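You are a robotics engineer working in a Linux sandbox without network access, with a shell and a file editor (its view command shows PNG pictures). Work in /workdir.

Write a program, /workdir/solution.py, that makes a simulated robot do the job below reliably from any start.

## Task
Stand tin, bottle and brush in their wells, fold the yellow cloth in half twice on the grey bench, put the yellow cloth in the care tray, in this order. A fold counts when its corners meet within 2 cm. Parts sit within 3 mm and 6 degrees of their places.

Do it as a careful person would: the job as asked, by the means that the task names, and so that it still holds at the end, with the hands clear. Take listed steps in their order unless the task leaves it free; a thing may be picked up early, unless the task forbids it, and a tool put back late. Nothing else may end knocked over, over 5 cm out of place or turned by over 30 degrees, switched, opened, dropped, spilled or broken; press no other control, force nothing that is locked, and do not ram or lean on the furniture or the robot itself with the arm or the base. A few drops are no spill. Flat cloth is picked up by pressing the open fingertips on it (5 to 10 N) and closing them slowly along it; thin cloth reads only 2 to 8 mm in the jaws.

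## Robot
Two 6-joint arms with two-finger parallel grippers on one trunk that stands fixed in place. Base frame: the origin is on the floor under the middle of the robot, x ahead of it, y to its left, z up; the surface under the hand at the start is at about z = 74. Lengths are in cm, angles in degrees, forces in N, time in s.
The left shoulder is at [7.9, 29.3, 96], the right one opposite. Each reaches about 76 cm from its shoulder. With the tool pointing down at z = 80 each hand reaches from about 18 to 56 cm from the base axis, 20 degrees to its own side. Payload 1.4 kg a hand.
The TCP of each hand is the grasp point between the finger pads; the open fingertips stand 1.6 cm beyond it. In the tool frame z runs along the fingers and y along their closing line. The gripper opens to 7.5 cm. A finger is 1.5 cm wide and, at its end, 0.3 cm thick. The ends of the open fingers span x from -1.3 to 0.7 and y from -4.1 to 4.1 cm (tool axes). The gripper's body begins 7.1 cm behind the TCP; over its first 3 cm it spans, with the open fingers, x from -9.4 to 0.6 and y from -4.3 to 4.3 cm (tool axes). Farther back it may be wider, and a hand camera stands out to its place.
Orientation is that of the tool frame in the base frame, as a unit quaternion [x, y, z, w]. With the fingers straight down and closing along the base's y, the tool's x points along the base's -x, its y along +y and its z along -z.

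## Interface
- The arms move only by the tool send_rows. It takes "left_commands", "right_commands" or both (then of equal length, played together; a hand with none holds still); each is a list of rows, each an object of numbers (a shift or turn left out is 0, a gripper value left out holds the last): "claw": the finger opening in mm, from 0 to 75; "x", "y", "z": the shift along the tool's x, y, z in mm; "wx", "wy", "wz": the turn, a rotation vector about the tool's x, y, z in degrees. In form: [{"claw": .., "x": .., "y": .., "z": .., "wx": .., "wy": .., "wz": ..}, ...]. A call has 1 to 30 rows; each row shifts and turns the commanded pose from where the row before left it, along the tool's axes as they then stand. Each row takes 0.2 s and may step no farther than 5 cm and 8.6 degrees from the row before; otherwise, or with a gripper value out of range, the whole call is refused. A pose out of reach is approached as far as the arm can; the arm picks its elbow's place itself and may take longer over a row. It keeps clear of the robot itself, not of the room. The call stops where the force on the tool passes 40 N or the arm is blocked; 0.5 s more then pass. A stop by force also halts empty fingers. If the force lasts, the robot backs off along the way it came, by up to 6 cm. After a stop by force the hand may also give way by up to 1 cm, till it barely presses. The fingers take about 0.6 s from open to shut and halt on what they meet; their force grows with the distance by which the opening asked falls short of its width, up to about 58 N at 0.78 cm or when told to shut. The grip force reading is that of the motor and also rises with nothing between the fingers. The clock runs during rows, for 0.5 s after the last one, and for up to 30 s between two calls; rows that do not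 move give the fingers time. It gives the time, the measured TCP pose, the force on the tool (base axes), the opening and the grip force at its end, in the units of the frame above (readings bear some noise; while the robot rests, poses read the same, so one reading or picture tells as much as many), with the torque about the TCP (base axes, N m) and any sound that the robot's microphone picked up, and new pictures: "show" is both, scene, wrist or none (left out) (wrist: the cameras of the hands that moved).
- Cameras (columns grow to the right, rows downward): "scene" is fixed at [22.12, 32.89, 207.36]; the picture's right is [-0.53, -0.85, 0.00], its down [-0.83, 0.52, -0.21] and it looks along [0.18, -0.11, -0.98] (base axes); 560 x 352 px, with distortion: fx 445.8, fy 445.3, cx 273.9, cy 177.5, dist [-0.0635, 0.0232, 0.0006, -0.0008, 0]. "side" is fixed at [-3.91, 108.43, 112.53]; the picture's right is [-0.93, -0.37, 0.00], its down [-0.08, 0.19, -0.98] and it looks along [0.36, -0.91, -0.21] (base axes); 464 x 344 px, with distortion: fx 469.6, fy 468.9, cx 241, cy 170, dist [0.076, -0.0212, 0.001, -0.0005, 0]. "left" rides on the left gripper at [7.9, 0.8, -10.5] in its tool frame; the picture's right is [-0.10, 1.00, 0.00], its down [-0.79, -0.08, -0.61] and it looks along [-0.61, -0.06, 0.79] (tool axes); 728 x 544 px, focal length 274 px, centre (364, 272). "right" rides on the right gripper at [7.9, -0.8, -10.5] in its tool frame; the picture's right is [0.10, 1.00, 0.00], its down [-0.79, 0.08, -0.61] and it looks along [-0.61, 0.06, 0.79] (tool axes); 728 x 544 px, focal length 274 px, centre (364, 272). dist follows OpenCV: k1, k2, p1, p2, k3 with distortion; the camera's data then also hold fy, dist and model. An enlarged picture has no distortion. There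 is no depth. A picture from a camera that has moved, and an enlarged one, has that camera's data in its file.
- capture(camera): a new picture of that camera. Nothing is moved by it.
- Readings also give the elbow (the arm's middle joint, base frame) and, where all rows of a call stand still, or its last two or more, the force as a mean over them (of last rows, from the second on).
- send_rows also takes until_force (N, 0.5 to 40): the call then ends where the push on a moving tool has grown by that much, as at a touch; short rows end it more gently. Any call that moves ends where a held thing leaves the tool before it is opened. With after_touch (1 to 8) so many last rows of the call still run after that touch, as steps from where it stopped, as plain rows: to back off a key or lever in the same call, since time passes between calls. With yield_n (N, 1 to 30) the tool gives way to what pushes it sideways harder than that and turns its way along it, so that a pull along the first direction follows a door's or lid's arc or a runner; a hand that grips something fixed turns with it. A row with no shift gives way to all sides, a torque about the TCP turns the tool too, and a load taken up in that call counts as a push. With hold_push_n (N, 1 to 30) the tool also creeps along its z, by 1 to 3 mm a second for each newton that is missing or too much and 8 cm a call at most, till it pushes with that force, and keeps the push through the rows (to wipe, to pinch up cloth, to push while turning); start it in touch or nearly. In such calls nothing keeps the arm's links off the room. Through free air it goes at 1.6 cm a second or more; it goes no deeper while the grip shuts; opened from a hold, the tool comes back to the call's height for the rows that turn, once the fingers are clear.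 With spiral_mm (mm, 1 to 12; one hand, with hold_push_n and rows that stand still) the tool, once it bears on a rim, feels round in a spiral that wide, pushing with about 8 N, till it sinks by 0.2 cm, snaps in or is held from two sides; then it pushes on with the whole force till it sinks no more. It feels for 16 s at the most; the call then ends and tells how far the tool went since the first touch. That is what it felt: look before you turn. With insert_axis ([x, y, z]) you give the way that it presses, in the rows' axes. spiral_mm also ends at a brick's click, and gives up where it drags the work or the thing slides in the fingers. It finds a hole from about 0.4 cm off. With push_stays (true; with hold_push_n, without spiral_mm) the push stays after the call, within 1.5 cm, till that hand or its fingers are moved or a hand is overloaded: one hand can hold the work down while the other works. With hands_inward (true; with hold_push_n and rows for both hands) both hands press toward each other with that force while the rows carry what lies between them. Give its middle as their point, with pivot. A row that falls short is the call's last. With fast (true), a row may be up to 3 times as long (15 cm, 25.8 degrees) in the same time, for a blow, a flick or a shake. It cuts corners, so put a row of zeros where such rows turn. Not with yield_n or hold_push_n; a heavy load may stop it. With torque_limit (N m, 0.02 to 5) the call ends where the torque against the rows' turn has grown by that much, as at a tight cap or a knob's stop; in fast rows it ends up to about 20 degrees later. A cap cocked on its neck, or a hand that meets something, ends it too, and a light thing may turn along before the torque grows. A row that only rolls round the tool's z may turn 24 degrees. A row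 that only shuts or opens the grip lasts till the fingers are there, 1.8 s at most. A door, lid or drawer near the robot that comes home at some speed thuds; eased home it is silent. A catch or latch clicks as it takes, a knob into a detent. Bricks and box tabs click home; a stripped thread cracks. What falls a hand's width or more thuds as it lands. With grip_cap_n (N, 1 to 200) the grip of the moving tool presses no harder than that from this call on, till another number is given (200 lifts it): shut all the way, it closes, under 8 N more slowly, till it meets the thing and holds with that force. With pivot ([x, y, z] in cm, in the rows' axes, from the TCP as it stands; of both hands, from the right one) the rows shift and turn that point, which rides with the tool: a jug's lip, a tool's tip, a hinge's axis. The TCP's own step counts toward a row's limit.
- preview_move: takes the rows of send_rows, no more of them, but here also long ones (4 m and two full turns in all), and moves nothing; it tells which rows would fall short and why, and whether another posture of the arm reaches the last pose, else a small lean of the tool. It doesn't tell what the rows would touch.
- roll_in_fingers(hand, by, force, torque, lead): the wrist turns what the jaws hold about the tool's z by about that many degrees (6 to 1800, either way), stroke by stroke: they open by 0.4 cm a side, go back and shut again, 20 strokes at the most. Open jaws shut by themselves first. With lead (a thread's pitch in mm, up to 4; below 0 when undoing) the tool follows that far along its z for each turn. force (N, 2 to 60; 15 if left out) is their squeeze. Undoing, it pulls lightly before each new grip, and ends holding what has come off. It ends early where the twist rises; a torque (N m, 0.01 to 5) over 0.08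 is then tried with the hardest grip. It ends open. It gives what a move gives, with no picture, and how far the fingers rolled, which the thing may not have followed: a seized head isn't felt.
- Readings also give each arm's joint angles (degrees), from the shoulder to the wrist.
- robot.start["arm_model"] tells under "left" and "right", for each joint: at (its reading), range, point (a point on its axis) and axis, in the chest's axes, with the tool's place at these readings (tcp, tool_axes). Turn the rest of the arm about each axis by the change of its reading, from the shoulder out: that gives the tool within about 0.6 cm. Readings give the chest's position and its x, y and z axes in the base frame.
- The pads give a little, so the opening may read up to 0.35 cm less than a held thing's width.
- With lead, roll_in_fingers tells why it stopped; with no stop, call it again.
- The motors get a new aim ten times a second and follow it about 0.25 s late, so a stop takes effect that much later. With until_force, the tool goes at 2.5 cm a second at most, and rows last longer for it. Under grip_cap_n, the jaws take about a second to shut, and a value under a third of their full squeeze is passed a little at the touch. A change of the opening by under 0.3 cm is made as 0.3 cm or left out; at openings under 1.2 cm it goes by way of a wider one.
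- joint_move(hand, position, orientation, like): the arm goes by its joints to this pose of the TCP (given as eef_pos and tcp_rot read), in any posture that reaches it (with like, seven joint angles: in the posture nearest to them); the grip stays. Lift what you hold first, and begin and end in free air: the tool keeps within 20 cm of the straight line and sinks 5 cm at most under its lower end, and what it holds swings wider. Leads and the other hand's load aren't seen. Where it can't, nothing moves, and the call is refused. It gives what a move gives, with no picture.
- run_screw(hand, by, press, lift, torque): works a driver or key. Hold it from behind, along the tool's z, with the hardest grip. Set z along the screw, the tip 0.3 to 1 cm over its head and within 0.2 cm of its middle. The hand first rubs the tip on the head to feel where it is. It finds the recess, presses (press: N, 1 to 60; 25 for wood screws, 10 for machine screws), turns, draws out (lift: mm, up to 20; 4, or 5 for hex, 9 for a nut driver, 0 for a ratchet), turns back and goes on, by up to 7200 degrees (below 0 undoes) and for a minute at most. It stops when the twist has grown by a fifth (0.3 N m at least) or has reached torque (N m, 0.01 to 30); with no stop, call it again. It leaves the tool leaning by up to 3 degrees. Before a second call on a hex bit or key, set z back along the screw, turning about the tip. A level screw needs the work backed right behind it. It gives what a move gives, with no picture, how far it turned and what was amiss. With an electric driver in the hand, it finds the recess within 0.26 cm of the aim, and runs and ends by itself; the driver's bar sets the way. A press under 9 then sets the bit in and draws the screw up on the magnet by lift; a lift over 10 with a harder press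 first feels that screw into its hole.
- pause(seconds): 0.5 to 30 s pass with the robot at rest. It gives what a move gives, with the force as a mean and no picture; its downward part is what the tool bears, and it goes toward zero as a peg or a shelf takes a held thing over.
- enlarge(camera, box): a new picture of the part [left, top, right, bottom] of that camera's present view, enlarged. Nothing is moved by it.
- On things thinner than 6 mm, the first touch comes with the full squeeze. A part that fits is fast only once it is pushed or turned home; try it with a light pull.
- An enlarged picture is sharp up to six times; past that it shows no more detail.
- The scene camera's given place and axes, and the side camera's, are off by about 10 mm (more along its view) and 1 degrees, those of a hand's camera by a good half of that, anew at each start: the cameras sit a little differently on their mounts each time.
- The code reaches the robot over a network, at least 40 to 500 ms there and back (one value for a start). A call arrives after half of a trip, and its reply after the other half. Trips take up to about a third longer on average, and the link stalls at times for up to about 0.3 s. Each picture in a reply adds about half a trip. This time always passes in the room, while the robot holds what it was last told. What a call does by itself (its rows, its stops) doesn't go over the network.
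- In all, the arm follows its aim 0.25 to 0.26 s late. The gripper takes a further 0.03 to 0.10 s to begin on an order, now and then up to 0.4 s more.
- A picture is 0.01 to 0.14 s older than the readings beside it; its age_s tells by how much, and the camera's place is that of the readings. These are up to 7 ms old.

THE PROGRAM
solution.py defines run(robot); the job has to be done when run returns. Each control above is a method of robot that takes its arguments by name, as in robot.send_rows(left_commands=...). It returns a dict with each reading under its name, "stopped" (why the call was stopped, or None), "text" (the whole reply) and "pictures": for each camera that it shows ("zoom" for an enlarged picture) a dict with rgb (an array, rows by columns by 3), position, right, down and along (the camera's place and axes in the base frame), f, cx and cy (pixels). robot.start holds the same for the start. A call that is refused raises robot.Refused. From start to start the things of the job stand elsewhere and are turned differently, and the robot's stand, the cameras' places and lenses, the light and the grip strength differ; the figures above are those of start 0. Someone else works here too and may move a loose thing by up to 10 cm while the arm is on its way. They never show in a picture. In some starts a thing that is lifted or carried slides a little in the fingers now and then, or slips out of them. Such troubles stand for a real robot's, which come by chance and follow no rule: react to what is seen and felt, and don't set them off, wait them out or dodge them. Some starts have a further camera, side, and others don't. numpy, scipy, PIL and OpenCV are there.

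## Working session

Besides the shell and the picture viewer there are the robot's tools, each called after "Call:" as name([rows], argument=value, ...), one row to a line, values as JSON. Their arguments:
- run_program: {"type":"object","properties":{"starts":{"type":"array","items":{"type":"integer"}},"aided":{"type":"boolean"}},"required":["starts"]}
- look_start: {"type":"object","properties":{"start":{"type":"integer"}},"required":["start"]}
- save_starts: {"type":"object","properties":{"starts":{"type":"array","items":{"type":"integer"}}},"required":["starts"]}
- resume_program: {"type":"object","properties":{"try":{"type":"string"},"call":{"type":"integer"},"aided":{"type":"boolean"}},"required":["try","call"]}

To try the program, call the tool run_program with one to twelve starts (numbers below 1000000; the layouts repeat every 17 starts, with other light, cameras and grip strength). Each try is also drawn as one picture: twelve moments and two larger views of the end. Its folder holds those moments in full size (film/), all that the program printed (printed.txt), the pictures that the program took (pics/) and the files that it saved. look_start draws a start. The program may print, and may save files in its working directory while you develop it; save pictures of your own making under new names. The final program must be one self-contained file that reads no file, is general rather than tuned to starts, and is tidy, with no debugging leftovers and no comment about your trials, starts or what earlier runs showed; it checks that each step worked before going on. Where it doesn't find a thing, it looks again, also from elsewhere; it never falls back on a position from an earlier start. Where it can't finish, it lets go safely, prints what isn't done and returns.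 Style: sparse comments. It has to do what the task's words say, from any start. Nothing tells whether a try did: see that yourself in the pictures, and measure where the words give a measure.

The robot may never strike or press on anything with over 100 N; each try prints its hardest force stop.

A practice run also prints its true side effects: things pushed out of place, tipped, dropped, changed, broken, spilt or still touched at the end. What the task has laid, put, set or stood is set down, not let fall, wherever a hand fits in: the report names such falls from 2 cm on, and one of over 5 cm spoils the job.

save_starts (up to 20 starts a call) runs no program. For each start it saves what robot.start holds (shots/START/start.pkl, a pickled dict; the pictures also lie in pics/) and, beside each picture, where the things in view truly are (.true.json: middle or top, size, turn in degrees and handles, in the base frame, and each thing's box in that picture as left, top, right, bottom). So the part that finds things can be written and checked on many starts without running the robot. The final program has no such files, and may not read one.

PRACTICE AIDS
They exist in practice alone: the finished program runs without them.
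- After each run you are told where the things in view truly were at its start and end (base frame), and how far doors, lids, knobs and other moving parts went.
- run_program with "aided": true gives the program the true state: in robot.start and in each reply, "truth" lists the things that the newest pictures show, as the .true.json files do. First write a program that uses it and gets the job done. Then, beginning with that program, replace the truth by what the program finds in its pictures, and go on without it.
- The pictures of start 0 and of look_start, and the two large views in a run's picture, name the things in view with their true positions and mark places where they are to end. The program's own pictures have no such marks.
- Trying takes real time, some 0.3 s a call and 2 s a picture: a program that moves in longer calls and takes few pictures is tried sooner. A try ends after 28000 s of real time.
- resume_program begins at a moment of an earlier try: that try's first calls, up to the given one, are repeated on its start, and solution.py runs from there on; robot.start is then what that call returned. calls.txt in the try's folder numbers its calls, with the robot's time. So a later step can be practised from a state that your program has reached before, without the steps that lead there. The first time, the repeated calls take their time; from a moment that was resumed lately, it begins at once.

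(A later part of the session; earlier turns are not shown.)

```bash
cd /workdir && cat dev/sum.sh && dev/sum.sh 029 'GAPS1|TURNED|TAKE2|HANG2|HALF2|DOWN2|OPEN2|GAPS2|UNF|STOP' | cut -c1-260
```

```text
#!/bin/bash
# sum.sh run pattern [starts]
r=$1; p=$2; shift; shift
ss="$@"; [ -z "$ss" ] && ss=$(ls -d runs/${r}_start* | sed 's/.*start//' | sort -n)
for s in $ss; do echo "== $s"; grep -E "$p" runs/${r}_start$s/dbg.txt | sed -e "s/  */ /g; s/'//g" | cut -c1-170; done
== 0
GAPS1 held [[-0.6, -0.3, 0.3], [0.5, 0.7, 1.1]] free [[0.5, -0.3, 0.1], [-0.8, -0.1, 0.1]] max 30.0
TURNED 75 before [-0.3, 0.6, 0.2, 0.7, -0.5, 1.0] after [-0.3, 0.7, 0.2, 0.7, -0.5, 0.6]
UNFINISHED reach right [38.94 13.58 74. ] 164.50325715074774
== 1
GAPS1 held [[-0.5, -0.4, 0.4], [0.5, 0.6, 0.8]] free [[0.3, -0.0, 0.1], [-0.3, -0.1, 0.1]] max 30.3
TURNED 79 before [-0.4, 0.5, 0.3, 0.6, -0.5, 0.7] after [0.1, 0.4, 0.6, 0.3, -0.6, 0.6]
UNFINISHED reach right [47.12 1.95 74. ] 168.83920435766004
== 2
GAPS1 held [[-0.9, -0.4, 0.1], [1.2, 0.3, 0.8]] free [[0.4, 0.0, 0.1], [-0.9, 0.0, 0.1]] max 30.2
TURNED 77 before [-0.4, 0.9, 0.0, 0.3, -1.2, 0.7] after [-0.4, 1.6, 0.0, 0.2, -1.2, 0.4]
UNFINISHED reach right [40.87 6.75 74. ] 166.7337106383427
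== 3
GAPS1 held [[-0.3, 0.1, 0.5], [0.6, 0.6, 1.0]] free [[0.7, -0.2, 0.1], [-1.0, -0.1, 0.1]] max 30.3
TURNED 83 before [0.1, 0.3, 0.4, 0.6, -0.6, 0.9] after [-0.3, 1.4, 0.0, 0.5, -0.4, 0.7]
UNFINISHED reach right [47.76 2.33 74. ] 173.04895747674516
== 4
GAPS1 held [[0.4, 0.0, 0.5], [0.9, 0.4, 0.6]] free [[0.2, -0.1, 0.1], [-0.8, -0.0, 0.1]] max 30.3
TURNED 77 before [0.0, -0.4, 0.4, 0.5, -0.9, 0.5] after [0.5, -0.2, 0.3, 0.4, -0.8, 0.3]
UNFINISHED reach right [43.55 3.04 74. ] 166.78394413306108
== 5
GAPS1 held [[-0.5, -0.6, 0.4], [0.6, 0.4, 0.7]] free [[0.2, -0.1, 0.1], [-0.6, -0.1, 0.1]] max 30.3
TURNED 77 before [-0.6, 0.5, 0.3, 0.4, -0.6, 0.6] after [-0.4, 0.6, 0.6, 0.3, -0.7, 0.4]
UNFINISHED reach right [47.98 4.31 74. ] 166.73139951200352
== 6
UNFINISHED reach2 left [29.99 38.8 88.06]
== 7
GAPS1 held [[-0.2, -0.4, 0.7], [0.9, 2.1, 2.2]] free [[0.5, -0.2, 0.1], [-0.9, -0.2, 0.1]] max 30.2
TURNED 47 before [-0.4, 0.2, 0.6, 2.1, -0.8, 2.1] after [-0.3, 0.8, 0.0, 2.0, -0.3, 1.8]
UNFINISHED reach right [46.62 1.75 74. ] 146.16493767384318
== 8
GAPS1 held [[-0.2, -0.1, 0.4], [0.4, 0.5, 0.8]] free [[0.5, -0.1, 0.1], [-0.1, -0.0, 0.1]] max 30.2
TURNED 73 before [-0.1, 0.2, 0.3, 0.5, -0.4, 0.7] after [-0.1, 0.5, 0.4, 0.3, -0.3, 0.5]
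UNFINISHED reach right [49.21 4.47 74. ] 163.439674086791
== 9
GAPS1 held [[0.0, -0.2, 0.3], [0.3, 0.6, 0.6]] free [[0.1, 0.0, 0.1], [-0.2, -0.1, 0.1]] max 30.3
TURNED 77 before [-0.2, -0.0, 0.2, 0.6, -0.3, 0.5] after [-0.1, -0.0, 0.2, 0.4, -0.2, 0.4]
UNFINISHED reach right [41.67 2.02 74. ] 167.03382806583232
== 10
UNFINISHED reach2 left [30.15 35.64 88.06]
== 11
GAPS1 held [[-0.6, -0.3, 0.6], [0.3, 0.3, 0.7]] free [[0.7, -0.0, 0.1], [-0.4, 0.0, 0.1]] max 30.2
TURNED 81 before [-0.3, 0.6, 0.5, 0.3, -0.3, 0.6] after [-0.3, 1.4, 0.0, 0.3, -0.4, 0.5]
UNFINISHED reach right [46.49 3.05 74. ] 171.11364478374605
```

```bash
cd /workdir && sed -n '/GAPS1/,$p' runs/029_start5/dbg.txt | cut -c1-330; cat src/d_arm.py src/e_rig.py
```

```text
GAPS1 held [[-0.5, -0.6, 0.4], [0.6, 0.4, 0.7]] free [[0.2, -0.1, 0.1], [-0.6, -0.1, 0.1]] max 30.3
  #100 joint_move t=129.6 real=1.3 {'hand': 'left'} l p=[38.71, 23.16, 88.71] F=[-0.3, -1.0, -1.1] T=[0.05, 0.04, -0.02] w=3.85 g=0 
  #101 send_rows t=130.6 real=0.8 {'left_commands': 2} l p=[38.85, 22.98, 88.77] F=[-0.9, 0.4, -1.8] T=[-0.05, -0.01, -0.03] w=3.85 g=0 
  #102 send_rows t=132.6 real=1.6 {'left_commands': 7, 'right_commands': 7} l p=[39.12, 22.84, 79.4] F=[0.6, 0.2, 0.3] T=[-0.04, 0.02, -0.05] w=0.00 g=41 r p=[38.85, 2.37, 79.75] F=[-3.8, -4.8, 0.2] T=[0.04, -0.02, 0.03] w=0.00 g=39 
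  #103 send_rows t=134.0 real=1.3 {'left_commands': 4, 'right_commands': 4} l p=[38.94, 22.95, 76.55] F=[-0.9, 0.3, 0.8] T=[-0.04, 0.02, -0.02] w=0.00 g=41 r p=[38.98, 2.48, 76.97] F=[0.7, 0.7, 0.7] T=[-0.02, 0.06, 0.03] w=0.00 g=39 
  #104 send_rows t=135.2 real=1.1 {'left_commands': 3, 'right_commands': 3} l p=[39.15, 23.01, 76.68] F=[-0.2, 0.0, -0.9] T=[-0.03, 0.01, -0.01] w=0.00 g=41 r p=[38.92, 2.48, 77.05] F=[-1.7, -1.9, 0.5] T=[-0.04, -0.01, 0.02] w=0.00 g=38 
  #105 send_rows t=136.3 real=1.6 {'left_commands': 3, 'right_commands': 3} l p=[39.44, 23.11, 76.79] F=[0.0, -0.8, -0.7] T=[-0.01, 0.04, -0.05] w=0.00 g=41 r p=[39.03, 2.54, 77.12] F=[-3.3, -3.0, 0.0] T=[0.0, -0.05, 0.01] w=0.00 g=39 
  #106 send_rows t=137.5 real=1.0 {'left_commands': 3} l p=[40.05, 23.01, 77.11] F=[-0.5, 0.1, -1.8] T=[0.0, 0.01, -0.04] w=0.00 g=41 
  #107 send_rows t=139.1 real=2.7 {'left_commands': 5, 'right_commands': 5} l p=[39.53, 23.07, 75.81] F=[-1.2, 0.1, 3.1] T=[0.01, 0.08, -0.01] w=0.00 g=41 r p=[39.04, 2.58, 76.16] F=[0.0, 0.0, 1.5] T=[-0.05, 0.02, 0.02] w=0.00 g=39 
  #108 send_rows t=140.3 real=2.7 {'left_commands': 3, 'right_commands': 3} l p=[39.53, 23.07, 75.8] F=[-0.8, 0.5, 4.7] T=[-0.03, 0.03, -0.02] w=0.00 g=41 r p=[39.04, 2.59, 76.13] F=[0.7, 1.5, 5.0] T=[-0.01, 0.04, 0.01] w=0.00 g=39 
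  #109 send_rows t=142.1 real=4.5 {'left_commands': 6, 'right_commands': 6} l p=[43.68, 23.09, 75.82] F=[-3.9, -0.1, 4.6] T=[-0.01, -0.01, 0.05] w=0.00 g=41 r p=[38.81, 3.05, 76.14] F=[-4.1, -3.5, 3.3] T=[-0.02, 0.02, 0.06] w=0.00 g=39 
  #110 send_rows t=143.8 real=4.1 {'left_commands': 6, 'right_commands': 6} l p=[48.05, 23.01, 75.85] F=[-3.6, -0.1, 3.3] T=[0.01, -0.01, 0.06] w=0.00 g=41 r p=[39.23, 4.22, 76.17] F=[-3.2, -3.9, 4.2] T=[0.0, 0.03, 0.03] w=0.00 g=38 
  #111 send_rows t=145.6 real=4.9 {'left_commands': 6, 'right_commands': 6} l p=[52.25, 22.07, 75.89] F=[-4.8, 0.7, 2.5] T=[0.05, -0.02, 0.03] w=0.00 g=41 r p=[39.71, 5.51, 76.2] F=[-3.8, -3.8, 3.5] T=[0.03, 0.02, 0.04] w=0.00 g=39 
  #112 send_rows t=147.4 real=4.0 {'left_commands': 6, 'right_commands': 6} l p=[56.2, 20.49, 75.93] F=[-5.8, 0.5, 2.4] T=[0.0, -0.02, 0.05] w=0.00 g=41 r p=[40.22, 6.7, 76.26] F=[-3.4, -4.9, 3.9] T=[0.02, 0.0, 0.06] w=0.00 g=38 
  #113 send_rows t=149.2 real=4.2 {'left_commands': 6, 'right_commands': 6} l p=[59.89, 18.83, 75.97] F=[-6.2, 1.5, 2.5] T=[0.02, -0.02, 0.04] w=0.00 g=41 r p=[41.26, 8.65, 76.31] F=[-1.7, -2.6, 3.2] T=[0.01, 0.01, 0.05] w=0.00 g=38 
  #114 send_rows t=151.0 real=3.9 {'left_commands': 6, 'right_commands': 6} l p=[60.01, 18.35, 75.94] F=[-6.2, 2.2, 2.0] T=[-0.01, -0.03, 0.0] w=0.00 g=40 r p=[41.24, 8.61, 76.32] F=[4.7, 4.4, 5.7] T=[-0.06, 0.07, 0.05] w=0.00 g=39 
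glide end [array([-0.04,  0.84,  0.4 ]), array([0.34, 1.03, 0.42])] [array([-6.2,  2.2,  2. ]), array([4.7, 4.4, 5.7])]
  #115 send_rows t=157.3 real=7.8 {'left_commands': 30, 'right_commands': 30} l p=[60.34, 18.52, 83.04] F=[-8.0, 0.9, 0.2] T=[-0.01, -0.04, -0.01] w=0.00 g=41 r p=[40.77, 7.9, 82.87] F=[-0.7, 0.4, 0.2] T=[-0.03, 0.03, 0.06] w=0.00 g=39 
  #116 send_rows t=158.1 real=1.2 {'left_commands': 1, 'right_commands': 1} l p=[60.19, 18.55, 82.99] F=[-7.0, 1.3, 0.7] T=[0.06, -0.05, 0.02] w=0.00 g=41 r p=[40.81, 7.94, 82.9] F=[-0.1, -0.2, 0.0] T=[-0.03, 0.02, 0.02] w=0.00 g=39 
  #117 enlarge t=158.1 real=0.8 {'camera': 'scene', 'box': [189, 119, 279, 175]} 
turned [40.53 28.98 74.7  34.95  2.5  74.5  34.25  2.4  74.1  41.23 29.18 74.1 ]
TURNED 77 before [-0.6, 0.5, 0.3, 0.4, -0.6, 0.6] after [-0.4, 0.6, 0.6, 0.3, -0.7, 0.4]
  #118 joint_move t=159.9 real=1.5 {'hand': 'left'} l p=[11.91, 50.32, 96.49] F=[0.8, 1.8, 0.0] T=[0.04, 0.05, -0.04] w=0.00 g=41 
  #119 send_rows t=160.9 real=0.8 {'left_commands': 2} l p=[11.95, 50.3, 96.48] F=[0.3, 1.2, 0.3] T=[-0.03, -0.01, 0.0] w=0.00 g=41 
  #120 joint_move t=162.8 real=1.7 {'hand': 'right'} r p=[22.38, -45.85, 96.58] F=[1.7, -2.2, 1.8] T=[0.01, 0.08, -0.07] w=0.00 g=39 
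  #121 send_rows t=163.8 real=0.7 {'right_commands': 2} r p=[22.78, -46.15, 96.45] F=[2.4, -0.3, 1.7] T=[0.02, 0.03, -0.07] w=0.00 g=38 
  #122 enlarge t=163.8 real=0.8 {'camera': 'scene', 'box': [221, 99, 304, 176]} 
strip width 14.770581510277992
UNFINISHED reach right [47.98  4.31 74.  ] 166.73139951200352
# ---------------------------------------------------------------- the arms

FINGERTIP = np.array([0.1, 0.0, 1.6])
FINGER_BACK = np.array([[0.65, 0.31, 1.3], [0.64, 0.74, -1.1], [0.65, 2.355, -5.0]])
FINGER_FRONT = np.array([[-0.74, 0, 1.3], [-1.98, 0, -0.2], [-3.12, 0, -2.2], [-4.03, 0, -3.6]])
FINGER_END = np.array([[0.64, 0.1, 1.6], [0.64, 0.2, 1.6]])
MOUNT_DOUBT = np.array([0.5, 0.5, 0.5, 0.35, 0.35, 0.9])


def tip_pose(point, rotation):
    """The tool pose that puts the middle of the fingertips at this point."""
    return frame(rotation, np.asarray(point) - rotation @ FINGERTIP)


def tip_of(pose):
    return apply(pose, FINGERTIP)


def finger_edges(opening):
    model = []
    for side in (-1, 1):
        mirror = np.array([1, side, 1])
        for line, outward, count in ((FINGER_BACK, (0, 1, 0), 9), (FINGER_FRONT, (0, -1, 0), 4), (FINGER_END, UP, 4)):
            line = (line + [0, opening / 2, 0]) * mirror
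            for start, end in zip(line, line[1:]):
                points = np.linspace(start, end, count + 2)[1:-1]
                model.append(edges(points, unit(end - start), outward * mirror, (0.15, 0.15, 0.15)))
    return np.concatenate(model)


def hand_blocks(opening):
    """Convex pieces that cover the gripper, in the tool's frame."""
    blocks = [np.array([[x, y, z] for x in (-9.5, 0.9) for y in (-6.3, 6.3) for z in (-5.4, -14)])]
    tip = [[0.85, -0.15, 1.8], [0.85, 0.5, 1.8], [-0.8, -0.15, 1.8], [-0.8, 0.5, 1.8]]
    waist = [[0.85, -0.15, -1.1], [0.85, 0.95, -1.1], [-2.8, -0.15, -1.1], [-2.8, 0.95, -1.1]]
    root = [[0.85, -0.15, -6.0], [0.85, 3.0, -6.0], [-6.2, -0.15, -6.0], [-6.2, 3.0, -6.0]]
    for piece in (tip + waist, waist + root):
        blocks += [(np.array(piece) + [0, opening / 2, 0]) * [1, side, 1] for side in (-1, 1)]
    return blocks


class Arm:
    """One arm's geometry, and how its true pose differs from the pose that it reads."""

    # Joint offsets, the base's turn and shift, and the camera's turn and shift on its mount.
    USUAL = np.r_[np.zeros(6), 0.1, -0.7, 0.1, 0, 0, -0.2, np.zeros(6)]
    DOUBT = np.r_[0.5, 0.6, 0.6, 4.0, 2.0, 3.0, 0.25, 0.6, 1.5, 3.0, 3.0, 0.6]
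    PLAY = np.array([0.15, 0.15, 0.15, 0.2, 0.2, 0.2])
    SAG = np.array([0, 0, 0, 0.07, 0.1, 0])
    # How far each joint stays behind its aim by friction.
    LAG = np.array([0.15, 1.1, 0.65, 0.55, 0.65, 0.5])

    def __init__(self, name, start):
        self.name, self.side = name, 1.0 if name == "left" else -1.0
        self.foot = np.array(start["arm_model"][name]["point"][0]) + start["chest position"]
        self.shoulder_height = start["arm_model"][name]["point"][1][2] + start["chest position"][2]
        self.update(start)
        self.restart(self.read)
        self.mount = inverse(self.read) @ stated_pose(start["pictures"][name])
        self.errors = self.USUAL.copy()
        self.mount_guess, self.mount_weight = np.zeros(6), np.diag(1 / MOUNT_DOUBT)
        self.sightings = []

    def update(self, reply):
        self.read = frame(Rotation.from_quat(reply[self.name + "_tcp_rot"]).as_matrix(), reply[self.name + "_eef_pos"])
        self.opening = reply[self.name + "_grip_width"]
        self.force = np.array(reply[self.name + "_ft_force"])
        self.torque = np.array(reply[self.name + "_ft_torque"])

    def restart(self, read, sure=True):
        """Takes the robot's aim to be this pose. The goal is where the reading is meant to be."""
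        self.aim, self.goal, self.lead, self.sure = read, read, np.zeros(6), sure

    def joints(self, pose):
        """The six joints' angles, axes and places for a tool pose as read."""
        wrist, along = apply(pose, [-4.43, 0, -16.6]), pose[:3, 2]
        swing = bearing(wrist - self.foot)
        ahead, across = np.r_[heading(swing), 0], np.r_[heading(swing + 90), 0]
        nose = unit(np.cross(along, across))
        knuckle = wrist + 7.4 * np.cross(nose, across)
        shoulder = np.r_[self.foot[:2] + 2.0 * ahead[:2], self.shoulder_height]
        out, up = (knuckle - shoulder) @ ahead, knuckle[2] - shoulder[2]
        bend = np.arccos(np.clip((out ** 2 + up ** 2 - 26.4 ** 2 - 25.22 ** 2) / (2 * 26.4 * 25.22), -1, 1))
        lift = np.arctan2(out, up) - np.arctan2(25.22 * np.sin(bend), 26.4 + 25.22 * np.cos(bend))
        elbow = shoulder + 26.4 * (np.sin(lift) * ahead + np.cos(lift) * UP)
        pitch = np.arctan2(-nose[2], nose @ ahead) + np.pi - lift - bend
        roll = np.arctan2(-pose[:3, 0] @ np.cross(nose, along), -pose[:3, 0] @ nose)
        angles = np.degrees([np.radians(swing), lift, bend, pitch, np.arcsin(along @ across), roll])
        angles += [0, 0, 13.76, -13.76, 0, 0]
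        return angles, [UP, across, across, across, nose, -along], [self.foot, shoulder, elbow, knuckle, wrist, wrist]

    def angles(self, pose):
        return self.joints(pose)[0]

    def turned(self, pose, angles, sag=np.zeros(6)):
        """The pose after the joints have turned by these angles, and given way to the hand's weight."""
        _, axes, places = self.joints(pose)
        weight, total = apply(pose, [-4.2, 0, -12.5]), np.eye(4)
        for axis, place, angle, give in zip(axes, places, angles, sag):
            lever = weight - place
            total = total @ about(place, np.r_[axis * (angle + give * (lever[0] * axis[1] - lever[1] * axis[0])), 0, 0, 0])
        return total @ pose

    def as_true(self, read, errors):
        return about(self.foot, errors[6:12]) @ self.turned(read, errors[:6], self.SAG)

    @property
    def pose(self):
        return self.as_true(self.read, self.errors)

    @property
    def camera_on_tool(self):
        return self.mount @ about(np.zeros(3), self.errors[12:])

    def as_read(self, pose):
        read = pose
        for _ in range(3):
            read = read @ inverse(self.as_true(read, self.errors)) @ pose
        return frame(nearest_rotation(read[:3, :3]), read[:3, 3])

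    def reaches(self, pose, margin=1.0):
        swing, lift, bend, pitch, yaw, roll = self.angles(self.as_read(pose))
        return (22 + 14 * margin < bend < 174 - 6 * margin and abs(pitch) < 87 - 5 * margin
                and abs(roll) < 116 - 8 * margin and abs(yaw) < 60 and lift > -40 and abs(swing) < 100)

    def aim_for(self, pose):
        """The aim that brings the tool on to this true pose, each joint being led against its friction."""
        read = self.as_read(pose)
        self.lead = np.clip(self.lead + 4 * (self.angles(read) - self.angles(self.goal)), -self.LAG, self.LAG)
        self.goal = read
        return self.turned(read, self.lead)

    def corrected_aim(self):
        """The aim that takes out what each joint still misses of the goal."""
        miss = self.angles(self.goal) - self.angles(self.read)
        way = np.sign(miss)
        lead = way * np.clip(way * (self.lead + miss), 0.6 * self.LAG, self.LAG + 1.0)
        self.lead = np.where(np.abs(miss) > 0.1, lead, self.lead)
        return self.turned(self.goal, self.lead)

    def miss(self):
        """How far the tool is from its goal, in cm and in degrees."""
        change = change_of(self.read[:3, 3], self.goal @ inverse(self.read))
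        return norm(change[3:]), norm(change[:3])

    def row_to(self, aim):
        step = inverse(self.aim) @ aim
        share = min(1.0, 4.9 / max(norm(step[:3, 3]), 1e-9), 8.5 / max(norm(turn_vector(step[:3, :3])), 1e-9))
        step = between(np.eye(4), step, share)
        self.aim = self.aim @ step
        values = np.r_[10 * step[:3, 3], turn_vector(step[:3, :3])]
        return dict(zip(("x", "y", "z", "wx", "wy", "wz"), values.round(4).tolist()))

    def arc_to(self, pose):
        """The path to a pose along which all joints turn evenly."""
        angles = self.angles(self.as_read(pose)) - self.angles(self.goal)
        return [self.as_true(self.turned(self.goal, share * angles), self.errors) for share in (0.2, 0.4, 0.6, 0.8)] + [pose]

    def toward(self, place):
        return bearing(np.asarray(place)[:2] - self.foot[:2])

    def fit_fingers(self, view, opening):
        """Finds the camera's place on its mount from the outline of the fingers."""
        view.pose = np.eye(4)
        model, pivot = finger_edges(opening), self.mount[:3, 3]
        fits = []
        for x, y, z in np.mgrid[-0.5:0.6:0.5, -0.5:0.6:0.5, -1.4:1.5:1.4].reshape(3, -1).T:
            guess = inverse(self.mount @ frame(place=[x, y, z]))
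            fits.append(Fit(view, guess, lambda eye: model, [0.6] * 3 + [1.0] * 3, (14, 9, 6, 4, 3, 3), pivot))
        best = max(fits, key=lambda fit: fit.hits)
        if best.share < 0.6:
            return False
        self.mount_guess = change_of(np.zeros(3), inverse(self.mount) @ inverse(best.pose))
        self.mount_weight = np.diag(1 / np.array([0.2, 0.3, 0.3, 0.06, 0.06, 0.08]))
        self.calibrate()
        return True

    def add_sighting(self, read, camera, fit, guess, pivot):
        """Notes where a fit of the tray puts the camera at this reading."""
        _, axes, places = self.joints(read)
        to_tray = inverse(guess)
        play = np.array([change_of(pivot, to_tray @ about(place, np.r_[axis * angle, 0, 0, 0]) @ guess)
                         for axis, place, angle in zip(axes, places, self.PLAY)])
        spread = np.linalg.inv(fit.information + 1e-3 * np.eye(6)) + play.T @ play + 0.03 ** 2 * np.eye(6)
        self.sightings.append((read, camera, guess, pivot, np.linalg.cholesky(np.linalg.inv(spread)).T))
        self.calibrate()

    def calibrate(self):
        def misses(errors):
            on_tool = self.mount @ about(np.zeros(3), errors[12:])
            out = [(errors - self.USUAL)[:12] / self.DOUBT, self.mount_weight @ (errors[12:] - self.mount_guess)]
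            for read, camera, tray, pivot, weight in self.sightings[:6] + self.sightings[6:][-6:]:
                expected = self.as_true(read, errors) @ on_tool
                out.append(weight @ change_of(pivot, inverse(tray) @ expected @ inverse(camera) @ tray))
            return np.concatenate(out)

        self.errors = least_squares(misses, self.errors, loss="soft_l1", f_scale=2.5, max_nfev=4).x


def stated_pose(picture):
    axes = np.array([picture["right"], picture["down"], picture["along"]], float).T
    return frame(nearest_rotation(axes), picture["position"])


# ---------------------------------------------------------------- moving and looking

class Rig:
    """The robot, moved along paths of true poses."""

    def __init__(self, robot):
        self.robot = robot
        self.arms = self.left, self.right = Arm("left", robot.start), Arm("right", robot.start)
        self.tray = self.overhead = None

    def note(self, reply):
        for arm in self.arms:
            arm.update(reply)

    def play(self, aims, openings=None, **options):
        """Sends the arms through their aims and openings, row by row. Returns why it stopped, or None."""
        for first in range(0, len(next(iter(aims.values()))), 30):
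            commands = {}
            for arm, poses in aims.items():
                rows = [arm.row_to(pose) for pose in poses[first:first + 30]]
                for row, opening in zip(rows, (openings or {}).get(arm, [])[first:]):
                    row["claw"] = round(10 * float(opening), 2)
                commands[arm.name + "_commands"] = rows
            reply = self.robot.send_rows(**commands, **options)
            self.note(reply)
            if reply["stopped"]:
                for arm in aims:
                    arm.restart(arm.read)
                return reply["stopped"]
        return None

    def move(self, paths, step=3.0, rest=3, opening=None, **options):
        """Moves the arms in step along straight lines through their lists of poses."""
        aims = {arm: [] for arm in paths}
        last = {arm: arm.as_true(arm.goal, arm.errors) for arm in paths}
        for poses in zip(*paths.values()):
            changes = [inverse(last[arm]) @ pose for arm, pose in zip(paths, poses)]
            count = max(max(norm(c[:3, 3]) / step, norm(turn_vector(c[:3, :3])) / 6.5) for c in changes)
            for arm, pose in zip(paths, poses):
                shares = np.linspace(0, 1, int(count) + 2)[1:]
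                aims[arm] += [arm.aim_for(between(last[arm], pose, share)) for share in shares]
                last[arm] = pose
        aims = {arm: poses + poses[-1:] * rest for arm, poses in aims.items()}
        return self.play(aims, None if opening is None else {arm: [opening] for arm in paths}, **options)

    def settle(self, arms, near=0.15, level=0.35, tries=4):
        """Brings the tools to their goals, to so many cm and degrees."""
        for _ in range(tries):
            off = [arm for arm in arms if (np.array(arm.miss()) > (near, level)).any()]
            if not off or self.play({arm: [arm.corrected_aim()] * 3 for arm in off}):
                break

    def grip(self, arms, openings, **options):
        """Sets the fingers to these openings, one after the other."""
        return self.play({arm: [arm.aim] * len(openings) for arm in arms}, {arm: openings for arm in arms}, **options)

    def jump(self, arm, pose):
        """Goes through free air by the joints, which also makes the robot's aim known."""
        read = arm.as_read(pose)
        swing, lift, bend, pitch, yaw, roll = arm.angles(read)
        like = [-arm.side * swing, lift, 0.0, bend, pitch, 90 + arm.side * yaw, arm.side * roll]
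        try:
            self.note(self.robot.joint_move(hand=arm.name, position=read[:3, 3].tolist(), like=[float(a) for a in like],
                                            orientation=Rotation.from_matrix(read[:3, :3]).as_quat().tolist()))
        except self.robot.Refused:
            self.move({arm: arm.arc_to(pose)}, step=4.0)
            return
        arm.restart(read)
        self.play({arm: [read] * 2})

    def look(self, arm):
        view = View(self.robot.capture(camera=arm.name)["pictures"][arm.name], arm.pose @ arm.camera_on_tool)
        for block in hand_blocks(arm.opening):
            view.hide(block, arm.pose)
        return view

    def overview(self, middle, half):
        """An enlarged view, from the scene camera, of the bench around a place."""
        picture, pose = self.overhead
        whole = View(picture, pose)
        around = whole.pixels(middle + half * np.c_[heading(np.arange(0, 360, 30)).T, np.zeros(12)])
        box = np.r_[np.clip(around.min(0), 0, whole.size - 20), np.clip(around.max(0), 20, whole.size)]
        return View(self.robot.enlarge(camera="scene", box=[int(v) for v in box])["pictures"]["zoom"], pose)

    def sight_tray(self, arm, view):
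        """Calibrates the arm on the tray in this view, and corrects the view's pose."""
        eye = apply(inverse(self.tray), view.pose[:3, 3])
        doubt = np.array([4.0, 4.0, 4.0, 2.5, 2.5, 1.2]) / (1 + len(arm.sightings[:5]))
        guess = self.tray if len(arm.sightings) > 4 else align_tray(view, self.tray, eye, doubt)
        fit = Fit(view, guess, tray_edges, [2, 2, 2, 1, 1, 1], (12, 8, 5, 3, 3), eye)
        if fit.hits < 120 or fit.share < 0.45:
            return False
        view.pose = self.tray @ inverse(fit.pose) @ view.pose
        arm.add_sighting(arm.read, view.pose, fit, self.tray, eye)
        return True


def within_reach(arm, place, yaw, lean, roll=0.0):
    """The pose nearest to this one that the arm reaches, by leaning more or else staying short."""
    inward = unit(np.r_[arm.foot[:2] - place[:2], 0])
    for short in np.arange(0, 40, 2.0):
        for extra in np.arange(0, max(36 - lean, 1), 5.0):
            pose = frame(pointing(yaw, lean + extra) @ turn([roll, 0, 0]), place + short * inward)
            if arm.reaches(pose):
                return pose
    raise Unfinished("no pose within the %s arm's reach" % arm.name)


def carried(arm, rotation, point):
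    """The pose with the fingertips at this point that leans least from this rotation to be in reach."""
    axis = np.r_[heading(arm.toward(point) + 90), 0]
    for margin in (1.0, 0.2):
        for lean in sorted(np.arange(-20, 51, 2.5), key=lambda lean: abs(lean - 0.1)):
            pose = tip_pose(point, turn(-lean * axis) @ rotation)
            if arm.reaches(pose, margin):
                return pose
    raise Unfinished("a place is out of the %s arm's reach" % arm.name)


def park(rig, arm):
    swing = 70 if arm is rig.left else -35
    pose = frame(pointing(swing, 10), np.r_[arm.foot[:2] + 23 * heading(swing), BENCH + 22])
    if norm(arm.pose[:3, 3] - pose[:3, 3]) > 4:
        rig.jump(arm, pose)


def locate_tray(rig):
    for attempt in range(3):
        picture = rig.robot.capture(camera="scene")["pictures"]["scene"]
        matrix = np.array([[picture["f"], 0, picture["cx"]], [0, picture.get("fy", picture["f"]), picture["cy"]], [0, 0, 1]])
        square = np.array([matrix[0], [0, picture["f"], picture["cy"]], matrix[2]])
        straight = cv2.undistort(np.asarray(picture["rgb"]), matrix, np.array(picture.get("dist", np.zeros(5))), None, square)
        view = View(dict(picture, rgb=straight), stated_pose(picture))
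        fit = Fit(view, search_tray(view), tray_edges, [1, 1, 3, 1, 1, 1], (5, 4, 3, 2, 2))
        if fit.share > 0.3:
            rig.tray = flat(*fit.pose[:2, 3], bearing(fit.pose[:3, 0]))
            rig.overhead = picture, rig.tray @ inverse(fit.pose) @ view.pose
            return
        for arm in rig.arms:
            park(rig, arm)
    raise Unfinished("the tray was not found")


def find_tray_again(rig):
    for arm in rig.arms:
        park(rig, arm)
    view = rig.overview(rig.tray[:3, 3], 35)
    fit = Fit(view, search_tray(view), tray_edges, [0.3, 0.3, 3, 1, 1, 0.2], (9, 6, 4, 3, 3))
    if fit.share < 0.3:
        raise Unfinished("the tray was not found")
    rig.tray = flat(*fit.pose[:2, 3], bearing(fit.pose[:3, 0]))


def tray_in(rig, view):
    """The tray's pose as a hand's camera sees it from close by, or None."""
    eye = apply(inverse(rig.tray), view.pose[:3, 3])

    def best_from(guess):
        starts = [guess @ flat(*step * axis, 0, 0) for axis in np.eye(2) for step in (-1.2, -0.6, 0.6, 1.2)] + [guess]
        return max((Fit(view, start, tray_edges, [0.7, 0.7, 1, 0.5, 0.5, 0.3], (12, 8, 5, 3, 3), eye) for start in starts),
                   key=lambda fit: fit.hits)

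    fit = best_from(rig.tray)
    if fit.share < 0.75:
        guess = align_tray(view, rig.tray, np.zeros(3), np.array([0.2, 0.2, 4, 2, 2, 0.1]))
        fit = max(fit, best_from(guess), key=lambda fit: fit.hits)
    if fit.hits < 40 or fit.share < 0.55:
        return None
    if norm((fit.pose - rig.tray)[:2, 3]) > 0.9:
        rig.tray = flat(*fit.pose[:2, 3], bearing(fit.pose[:3, 0]))
    return fit.pose


# Poses for calibration: the tool's place from the tray's middle, its yaw, lean and roll.
SURVEY = {
    "right": [(-8, -5, 20, 10, 25, 0), (-5, -12, 15, 65, 15, 8), (4, -6, 15, 5, 25, -8), (-6, 4, 15, -35, 20, 0),
              (-12, -8, 14, 15, 35, 0), (0, -6, 14, -10, 0, 0), (-4, -6, 17, 40, 30, -6), (-8, -2, 15, -15, 20, 8)],
    "left": [(-6, 8, 20, -55, 30, 0), (-12, 10, 14, -30, 35, 8), (2, 12, 14, -100, 25, -8), (-14, -2, 15, 0, 25, 0),
             (-2, 22, 12, -85, 30, 0), (-12, 16, 11, -10, 5, 0), (-6, 10, 16, -70, 30, 6), (-10, 6, 14, -20, 25, -6)],
}


def survey(rig, arm):
    """Calibrates an arm from pictures of the tray and of its own fingers."""
    brightest = None
    for x, y, height, yaw, lean, roll in SURVEY[arm.name]:
        rig.jump(arm, within_reach(arm, rig.tray[:3, 3] + [x, y, height], yaw, lean, roll))
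        view = rig.look(arm)
        rig.sight_tray(arm, view)
        brightest = view.rgb if brightest is None else np.maximum(brightest, view.rgb)
        if len(arm.sightings) == 6:
            break
    if len(arm.sightings) < 4:
        raise Unfinished("the %s arm could not be calibrated" % arm.name)
    view.rgb, view.hidden = brightest, np.zeros_like(view.hidden)
    arm.fit_fingers(view, arm.opening)
```

```bash
cd /workdir && ls runs/029_start5/pics | tail -12; ls runs/029_start5/film; cat dev/pick.py
```

```text
118_right.json
118_right.png
119_left.json
119_left.png
119_right.json
119_right.png
121_zoom.json
121_zoom.png
142_zoom.json
142_zoom.png
147_zoom.json
147_zoom.png
00_0s.png
01_6s.png
02_22s.png
03_32s.png
04_51s.png
05_61s.png
06_79s.png
07_90s.png
08_108s.png
09_120s.png
10_144s.png
11_164s.png
import sys,glob,subprocess,re,cv2,numpy as np
# usage: pick.py run starts camera indexes cols width [crop l,t,r,b]
run,starts,cam,idx,cols,w=sys.argv[1:7]; crop=[int(v) for v in sys.argv[7].split(',')] if len(sys.argv)>7 else None
ims=[]
for s in starts.split(','):
    f=sorted(glob.glob(f'runs/{run}_start{s}/pics/*_{cam}.png'))
    for i in idx.split(','):
        try: g=f[int(i)]
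        except IndexError: g=f[-1]
        im=cv2.imread(g)
        if crop: im=im[crop[1]:crop[3],crop[0]:crop[2]]
        W=int(w); H=int(W*im.shape[0]/im.shape[1]) if not ims else ims[0].shape[0]
        im=cv2.resize(im,(W,H),interpolation=cv2.INTER_AREA if W<im.shape[1] else cv2.INTER_CUBIC)
        cv2.putText(im,s+':'+g.split('/')[-1][:-4],(3,14),0,0.5,(255,0,255),1); ims.append(im)
c=int(cols); ims+=[ims[0]*0]*(-len(ims)%c)
cv2.imwrite('t.png',np.vstack([np.hstack(ims[i:i+c]) for i in range(0,len(ims),c)]))
```

View /workdir/runs/029_start5/film.png

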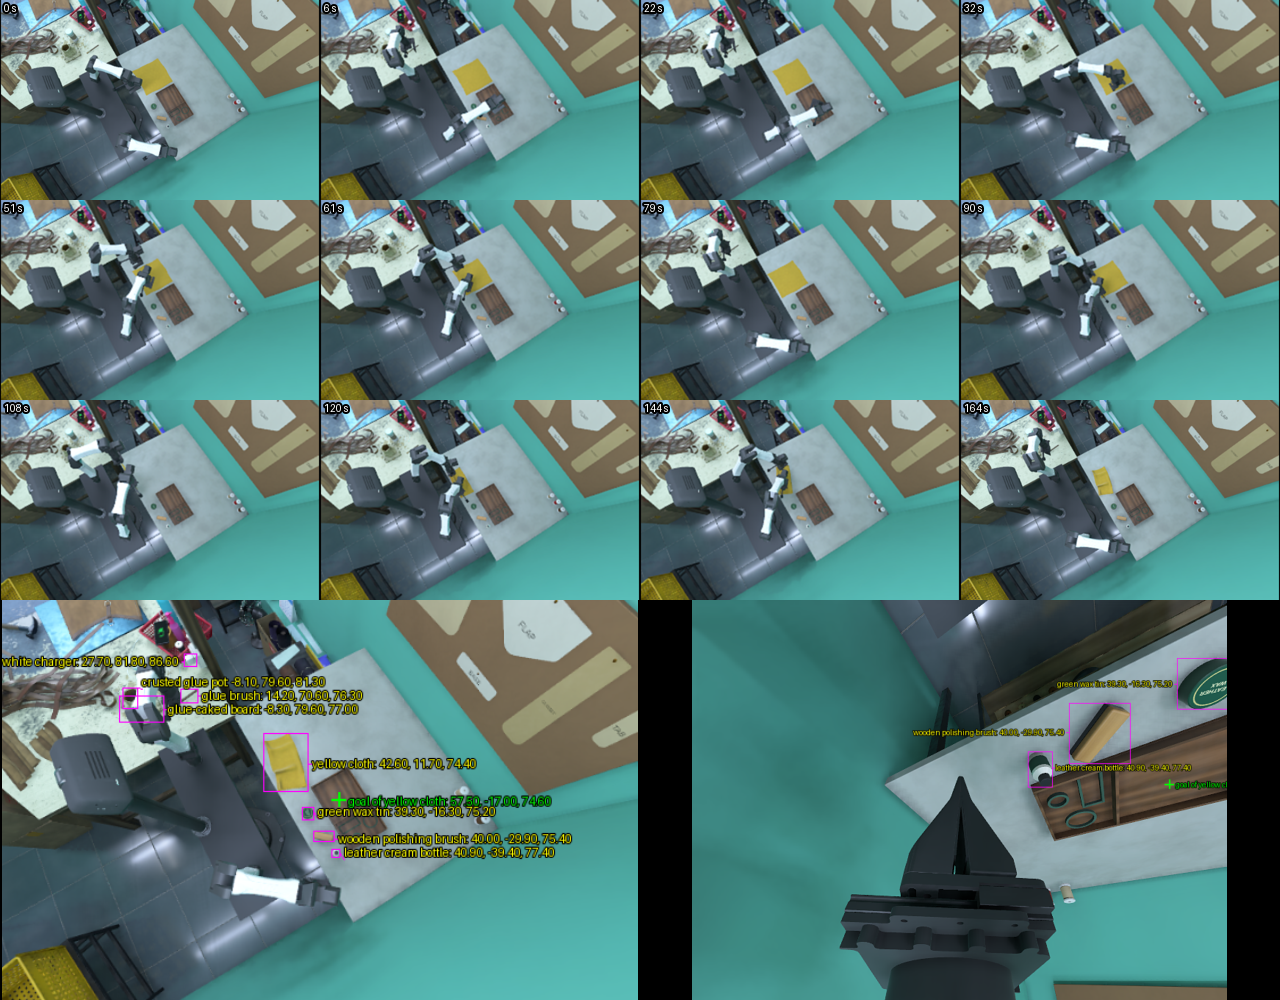

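```bash
cd /workdir && for r in 016 017 018 019 020 021 022; do echo "#### $r"; ls -d runs/${r}_start* | wc -l; grep -hE "GATHER2|GAPS2|HANG2|HALF2|TAKE2" runs/${r}_start*/dbg.txt | sed -e "s/  */ /g; s/'//g" | cut -c1-230 | head -26; done; cat dev/x13.py dev/x12.py
```

```text
#### 016
10
#### 017
12
TAKE2 w 0.19 [-2.2 -7.7 2.9 -2.4 -4.5 0.4]
HANG2 [-4.6 -5.6 28.6 1.5 -3.5 2.6 0.9 -5.1 1.2 -3.1 1.6 26.5]
GAPS2 down [ 2.6 2.6 0.1 -2.6 -2.6 0.2 0.6 2.5 0.6 6.5 7.6 0.3] end [ 2.6 2.6 0.1 -2.6 -2.6 0.2 0.3 2.4 0.8 6.5 7.5 0.3] max 13.6
TAKE2 w 0.33 [-0.1 5.8 4.7 -0.6 6.7 5. ]
GAPS2 down [ 0.6 -0.3 0.3 -0. 0.8 0.1 -0.6 1.9 1.7 2.3 1. 1.6] end [ 0.4 -0.6 0.3 -0.4 0.6 0.1 -1.2 1. 1.5 0.9 0.1 1.8] max 2.6
TAKE2 w 0.19 [ 1.4 -5. 7.5 0.5 -3. 6.6]
HANG2 [ 2. -5.7 32.6 0.4 0.3 5.5 1.7 -1.9 2.1 1.3 -3.5 32.2]
GAPS2 down [ 0.7 1.9 0.1 -1. -2.2 0.1 2. -0.3 1.2 5. 4.3 1.1] end [ 1. 1.7 0.1 -1. -1.7 0.1 2.6 -0.7 1. 5.2 4.5 1.9] max 8.9
TAKE2 w 0.22 [-0.4 -1.7 7.2 -3.2 -9.5 0.1]
GAPS2 down [ 2.5 -2.2 0.9 1.3 2.4 0.1 2.9 -2.3 1.6 20.5 -7.3 0.4] end [ 0.5 -2.3 0.8 -0.5 2.3 0.1 1. -2.6 1.5 18.3 -8.2 0.3] max 21.6
TAKE2 w 0.22 [-2.1 7.3 4.2 -3.9 7.8 0.1]
HANG2 [-1.6 8.9 32.3 -0.1 5.8 4.8 1.4 1.5 0.1 0.6 -7.9 15.1]
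GAPS2 down [ 0.9 1.5 0.1 -1. -1.6 0.1 3.5 -3.9 0.6 1.9 -11.8 0.7] end [ 0.9 1.5 0.1 -0.9 -1.5 0.1 3.5 -4. 0.5 2.1 -11.9 0.8] max 13.5
TAKE2 w 0.17 [-2.3 5.5 0.3 -2.3 7.4 0.1]
GAPS2 down [ 0.3 -0.5 0.5 -0.2 0.4 0.1 7.3 1.5 1.5 16.7 -4.3 -1.9] end [ 0.2 -0.4 0.7 -0.2 0.4 0.1 7.2 1.8 1.3 17.1 -4.5 -1.9] max 18.1
TAKE2 w 0.19 [-4.3 -6. 0.2 -3.7 -5.5 0.1]
HANG2 [ 2.3 -5.7 24.9 1. 0.3 4.4 0.7 3.1 0.6 -4.7 8. 16.9]
GAPS2 down [ 2.7 -1.9 0.1 -2.7 1.8 0.2 6.5 -0.8 1.2 7.3 7.7 0.4] end [ 2.7 -1.8 0.1 -2.7 1.8 0.2 5.7 -0.4 1. 7.3 7.7 0.3] max 11.5
TAKE2 w 0.18 [ 1.1 -5.3 8.4 -3.7 -7.1 0.1]
GAPS2 down [ 2.5 1.1 1.4 1.8 -1. 0.1 3.7 -5. 0.5 20.6 0.7 0.1] end [ 0.4 1.1 1.3 -0.4 -1.1 0.1 0.9 -4.6 0.4 18.6 -0.5 0.1] max 19.0
TAKE2 w 0.17 [-2.2 -4.3 2.6 -2.9 -4.6 0.2]
HANG2 [ 0.3 -4.3 28. 1.2 0.2 4.2 5.6 1.5 0.1 -3.7 11.1 12.6]
GAPS2 down [ 0.5 -0.4 0.1 -0.5 0.4 0.1 0.7 -0. 0.5 -1.3 8.2 0.5] end [ 0.5 -0.4 0.1 -0.5 0.4 0.1 1.1 -0.3 0.5 -1.3 8.2 0.5] max 8.9
TAKE2 w 0.29 [4.1 1.8 4.2 1.9 5.1 4.6]
GAPS2 down [ 0.6 -0.3 1.3 -0.6 0.4 0.1 -0.7 2.1 1.4 1.5 0.1 1.2] end [ 0.6 -0.4 1.3 -0.6 0.4 0.1 -0.9 2. 1.6 1. -0.7 1.5] max 3.3
TAKE2 w 0.2 [-2.2 5.1 4.9 -2.7 2.7 2.5]
#### 018
3
#### 019
3
#### 020
12
TAKE2 0 w 0.17 0.19 [[-1.4, 0.5, 5.6, -3.0, 2.0, 0.1], []]
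HANG2 [[-0.2, 3.2, 6.7, 1.3, -8.6, 1.4], []]
HALF2 [[-11.5, 1.7, 1.2, -15.4, -12.5, 0.1], []]
GAPS2 held [[-3.2, -0.5, 0.2, 5.3, -5.0, 0.3], []] free [[4.3, 9.6, 1.3, -1.9, -9.1, 0.2], []] max 19.7
TAKE2 0 w 0.17 0.22 [[-2.5, 0.4, 5.0, -3.6, 1.7, 0.1], []]
HANG2 [[5.6, 1.3, 7.9, 2.8, -5.4, 4.0], []]
HALF2 [[-4.5, 0.8, 0.1, -11.9, -6.3, 0.3], []]
GAPS2 held [[-0.1, -2.4, 0.4, 2.4, -7.1, 0.4], []] free [[2.1, 5.1, 0.1, -3.5, 1.0, 0.2], []] max 9.2
TAKE2 0 w 0.0 0.0 [[-2.2, -0.7, 0.1, -1.3, 1.3, 0.1], []]
TAKE2 1 w 0.0 0.0 [[-2.6, -0.7, 0.1, -1.4, 1.7, 0.1], []]
TAKE2 2 w 0.0 0.06 [[-2.7, -1.0, 0.1, -1.5, 1.1, 0.1], []]
TAKE2 0 w 0.18 0.2 [[-1.8, 0.8, 4.0, -3.8, 2.2, 0.1], []]
HANG2 [[3.7, -0.4, 5.2, 1.8, -7.6, 2.6], []]
HALF2 [[-9.7, -0.3, 0.6, -16.5, -7.6, 0.1], []]
GAPS2 held [[-0.0, -2.4, 0.3, 1.1, -11.2, 1.8], []] free [[6.3, 3.7, 0.4, -2.9, -0.7, 0.1], []] max 13.9
TAKE2 0 w 0.14 0.22 [[-1.1, 0.2, 4.7, -3.2, 1.8, 0.2], []]
HANG2 [[-1.5, 6.7, 5.6, -5.8, -9.0, -2.3], []]
HALF2 [[-13.5, 6.1, 0.1, -22.4, -7.7, 0.1], []]
GAPS2 held [[-0.2, -1.7, 2.1, 9.0, -14.7, 4.1], []] free [[5.3, 7.0, 0.1, -5.4, -5.5, -0.2], []] max 21.5
TAKE2 0 w 0.17 0.25 [[-2.0, 0.4, 3.8, -2.4, 2.0, 0.1], []]
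HANG2 [[3.3, 2.2, 6.1, 2.0, -10.1, 1.0], []]
HALF2 [[-9.8, 2.0, 0.1, -15.3, -10.2, 0.7], []]
GAPS2 held [[-0.7, -3.2, 0.5, 5.6, -7.0, 0.9], []] free [[4.4, 6.5, 0.1, -4.0, -4.0, 0.7], []] max 13.4
TAKE2 0 w 0.19 0.22 [[-1.5, 0.6, 4.4, -1.9, 0.6, 3.1], []]
HANG2 [[1.4, 2.8, 7.0, 1.7, 1.1, 5.9], []]
HALF2 [[-9.9, 2.2, 0.1, -12.7, -0.4, 0.1], []]
#### 021
12
GATHER2 [ 3.7 4. -2.4 -1.3] [-2.7 -2.4 -1. -0.6] hand [-0.1 0.1] w 0.34
GAPS2 hang z [1.0, 1.4, 0.7, -3.0] x [-1.2, -0.3, 0.4, 1.1] end y [0.6, 0.2, -0.9, 0.1] x [-1.6, -0.6, 1.1, 1.2] z [0.2, 0.3, 0.0, -0.7] max 3.2
GATHER2 [ 3.5 3.7 -3.2 -2.1] [-1.2 -1.3 -0.4 -0.4] hand [-0. -0.] w 0.36
GATHER2 [ 2.5 2.7 -2.9 -3. ] [ 0. 0.1 0.1 -0.4] hand [-0.1 0. ] w 0.3
GAPS2 hang z [0.3, 0.3, 0.7, -1.2] x [-0.1, 0.8, -0.3, -0.4] end y [0.6, 0.3, -2.1, 1.2] x [-0.2, 0.9, -0.9, 0.2] z [-0.1, -0.2, 0.5, -0.3] max 3.7
GATHER2 [ 2.4 2.6 -2.7 -2.4] [0.8 0.7 0.4 0.5] hand [ 0.1 -0.1] w 0.4
GAPS2 hang z [-0.6, -0.9, 1.0, 0.6] x [1.5, 1.7, -0.7, -2.5] end y [1.5, 2.5, -3.6, -0.4] x [-0.4, 1.6, 0.8, -2.0] z [0.2, -0.1, 0.1, -0.1] max 6.1
GATHER2 [ 3.3 3.3 -3.2 -2.7] [-1.1 -1. -0.6 -0.4] hand [-0.2 -0.1] w 0.34
GAPS2 hang z [0.6, -0.2, 0.6, -0.9] x [-1.4, -0.6, 1.8, 0.2] end y [0.8, 1.3, -3.4, 1.3] x [-2.1, -1.7, 5.8, -1.9] z [0.8, -0.1, -0.3, -0.3] max 9.1
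GATHER2 [ 5.3 5.6 -4. -3. ] [-3.9 -3.9 -1.3 -1. ] hand [-0.1 -0.1] w 0.36
GAPS2 hang z [1.5, 0.4, 0.0, -2.0] x [-1.3, 0.2, 0.9, 0.1] end y [-0.9, 0.0, -1.1, 1.9] x [-1.3, 0.4, 0.3, 0.6] z [0.0, 0.2, -0.1, -0.1] max 3.4
GATHER2 [ 2.8 2.8 -3.6 -2.9] [-0.5 -0.4 -0.8 -0.6] hand [-0.1 0. ] w 0.31
GATHER2 [ 5.3 5.4 -3.1 -2.2] [-2.2 -2.4 -0.1 0.3] hand [0.1 0. ] w 0.32
GAPS2 hang z [0.6, 0.2, 0.4, -1.3] x [0.9, -0.4, 0.3, -0.8] end y [-2.1, 0.7, -1.3, 2.7] x [-2.0, 0.4, 1.1, 0.5] z [-0.3, 0.3, 0.4, -0.3] max 5.4
GATHER2 [ 4.8 2.6 -3.7 -3.7] [-4. -1.5 -1.7 -1.9] hand [-0.4 0.1] w 0.54
GAPS2 hang z [0.8, -2.2, 0.2, 1.0] x [-2.0, 2.1, 4.2, -4.3] end y [0.8, 2.4, -2.5, -0.7] x [-1.3, 1.4, 4.2, -4.2] z [-0.1, 0.9, -0.2, -0.5] max 8.6
GATHER2 [ 3. 3.1 -3. -2.2] [-0.7 -0.7 -1. -0.7] hand [ 0.2 -0. ] w 0.29
GAPS2 hang z [0.1, 0.3, 0.5, -1.0] x [0.6, -0.2, 0.3, -0.6] end y [0.1, 0.4, -2.6, 2.0] x [-0.8, -0.3, 1.1, -0.0] z [0.4, 0.0, -0.2, -0.2] max 4.7
GATHER2 [ 2. 1.4 -2.3 -1.7] [0.5 0.5 1. 0.9] hand [-0.1 -0.2] w 0.27
GAPS2 hang z [-0.2, -0.2, 0.8, -0.2] x [-0.4, -0.2, 1.2, -0.6] end y [0.4, 2.0, -2.8, 0.4] x [-1.6, 0.3, 1.8, -0.5] z [-0.2, -0.4, 1.0, -0.4] max 5.2
GATHER2 [ 4.2 4.3 -4. -3.2] [-3.2 -2.5 -1.8 -1.9] hand [-0.3 0.1] w 0.63
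GAPS2 hang z [0.3, 2.3, -1.1, -1.5] x [-0.6, -1.4, 3.1, -1.1] end y [-1.3, -1.5, 0.5, 2.3] x [-1.6, -2.9, 3.8, 0.7] z [0.2, -0.0, -0.0, -0.0] max 6.9
#### 022
6
@guarded
def run(robot):
    k = layout(robot); rig = setup(robot)
    S1 = dict(kind='end', depth=3.7, gap=(0.7, -0.6)[k // 6 % 2], rise=(0.12, 0.0)[k // 6 % 2], follow=1, inset=3.0, force=7, pace=1, hem=(3.0, 2.4), h=1.8, open=4.0, rfollow=1, leans=(10, 15, 20, 25, 30, 35))
    if k >= 6: S1['depth'] = 4.6; S1['hem'] = (3.6, 3.2)
    V = dict(S1=S1, W2=7.4, at=(3.0, 5.0, 7.0)[k % 3], force=(6, 12)[k // 3 % 2], pace=2); LOG('V', V)
    slide(rig, V)
    fold_two(rig, V, fold_one(rig, V))
@guarded
def run(robot):
    k = layout(robot); rig = setup(robot)
    S1 = dict(kind='side', depth=(3.4, 3.9, 2.6)[k % 3], gap=0.7, rise=0.2, follow=(1, 0.5)[k // 3 % 2], inset=(2.0, 3.0)[k // 6 % 2], force=6, pace=1, hem=0, h=1.6, open=3.5, rfollow=1)
    S2 = dict(kind='side', depth=(3.4, 3.9)[k % 2], gap=0.7, rise=0.75, follow=(0.8, 0.3)[k // 2 % 2], inset=(2.0, 3.0)[k // 6 % 2], force=6, pace=1, hem=0, h=1.9, open=3.5, rfollow=1)
    V = dict(S1=S1, S2=S2, dir1=-35, dir2=0); LOG('V', V)
    slide(rig, V)
    fold_two(rig, V, fold_one(rig, V))
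```

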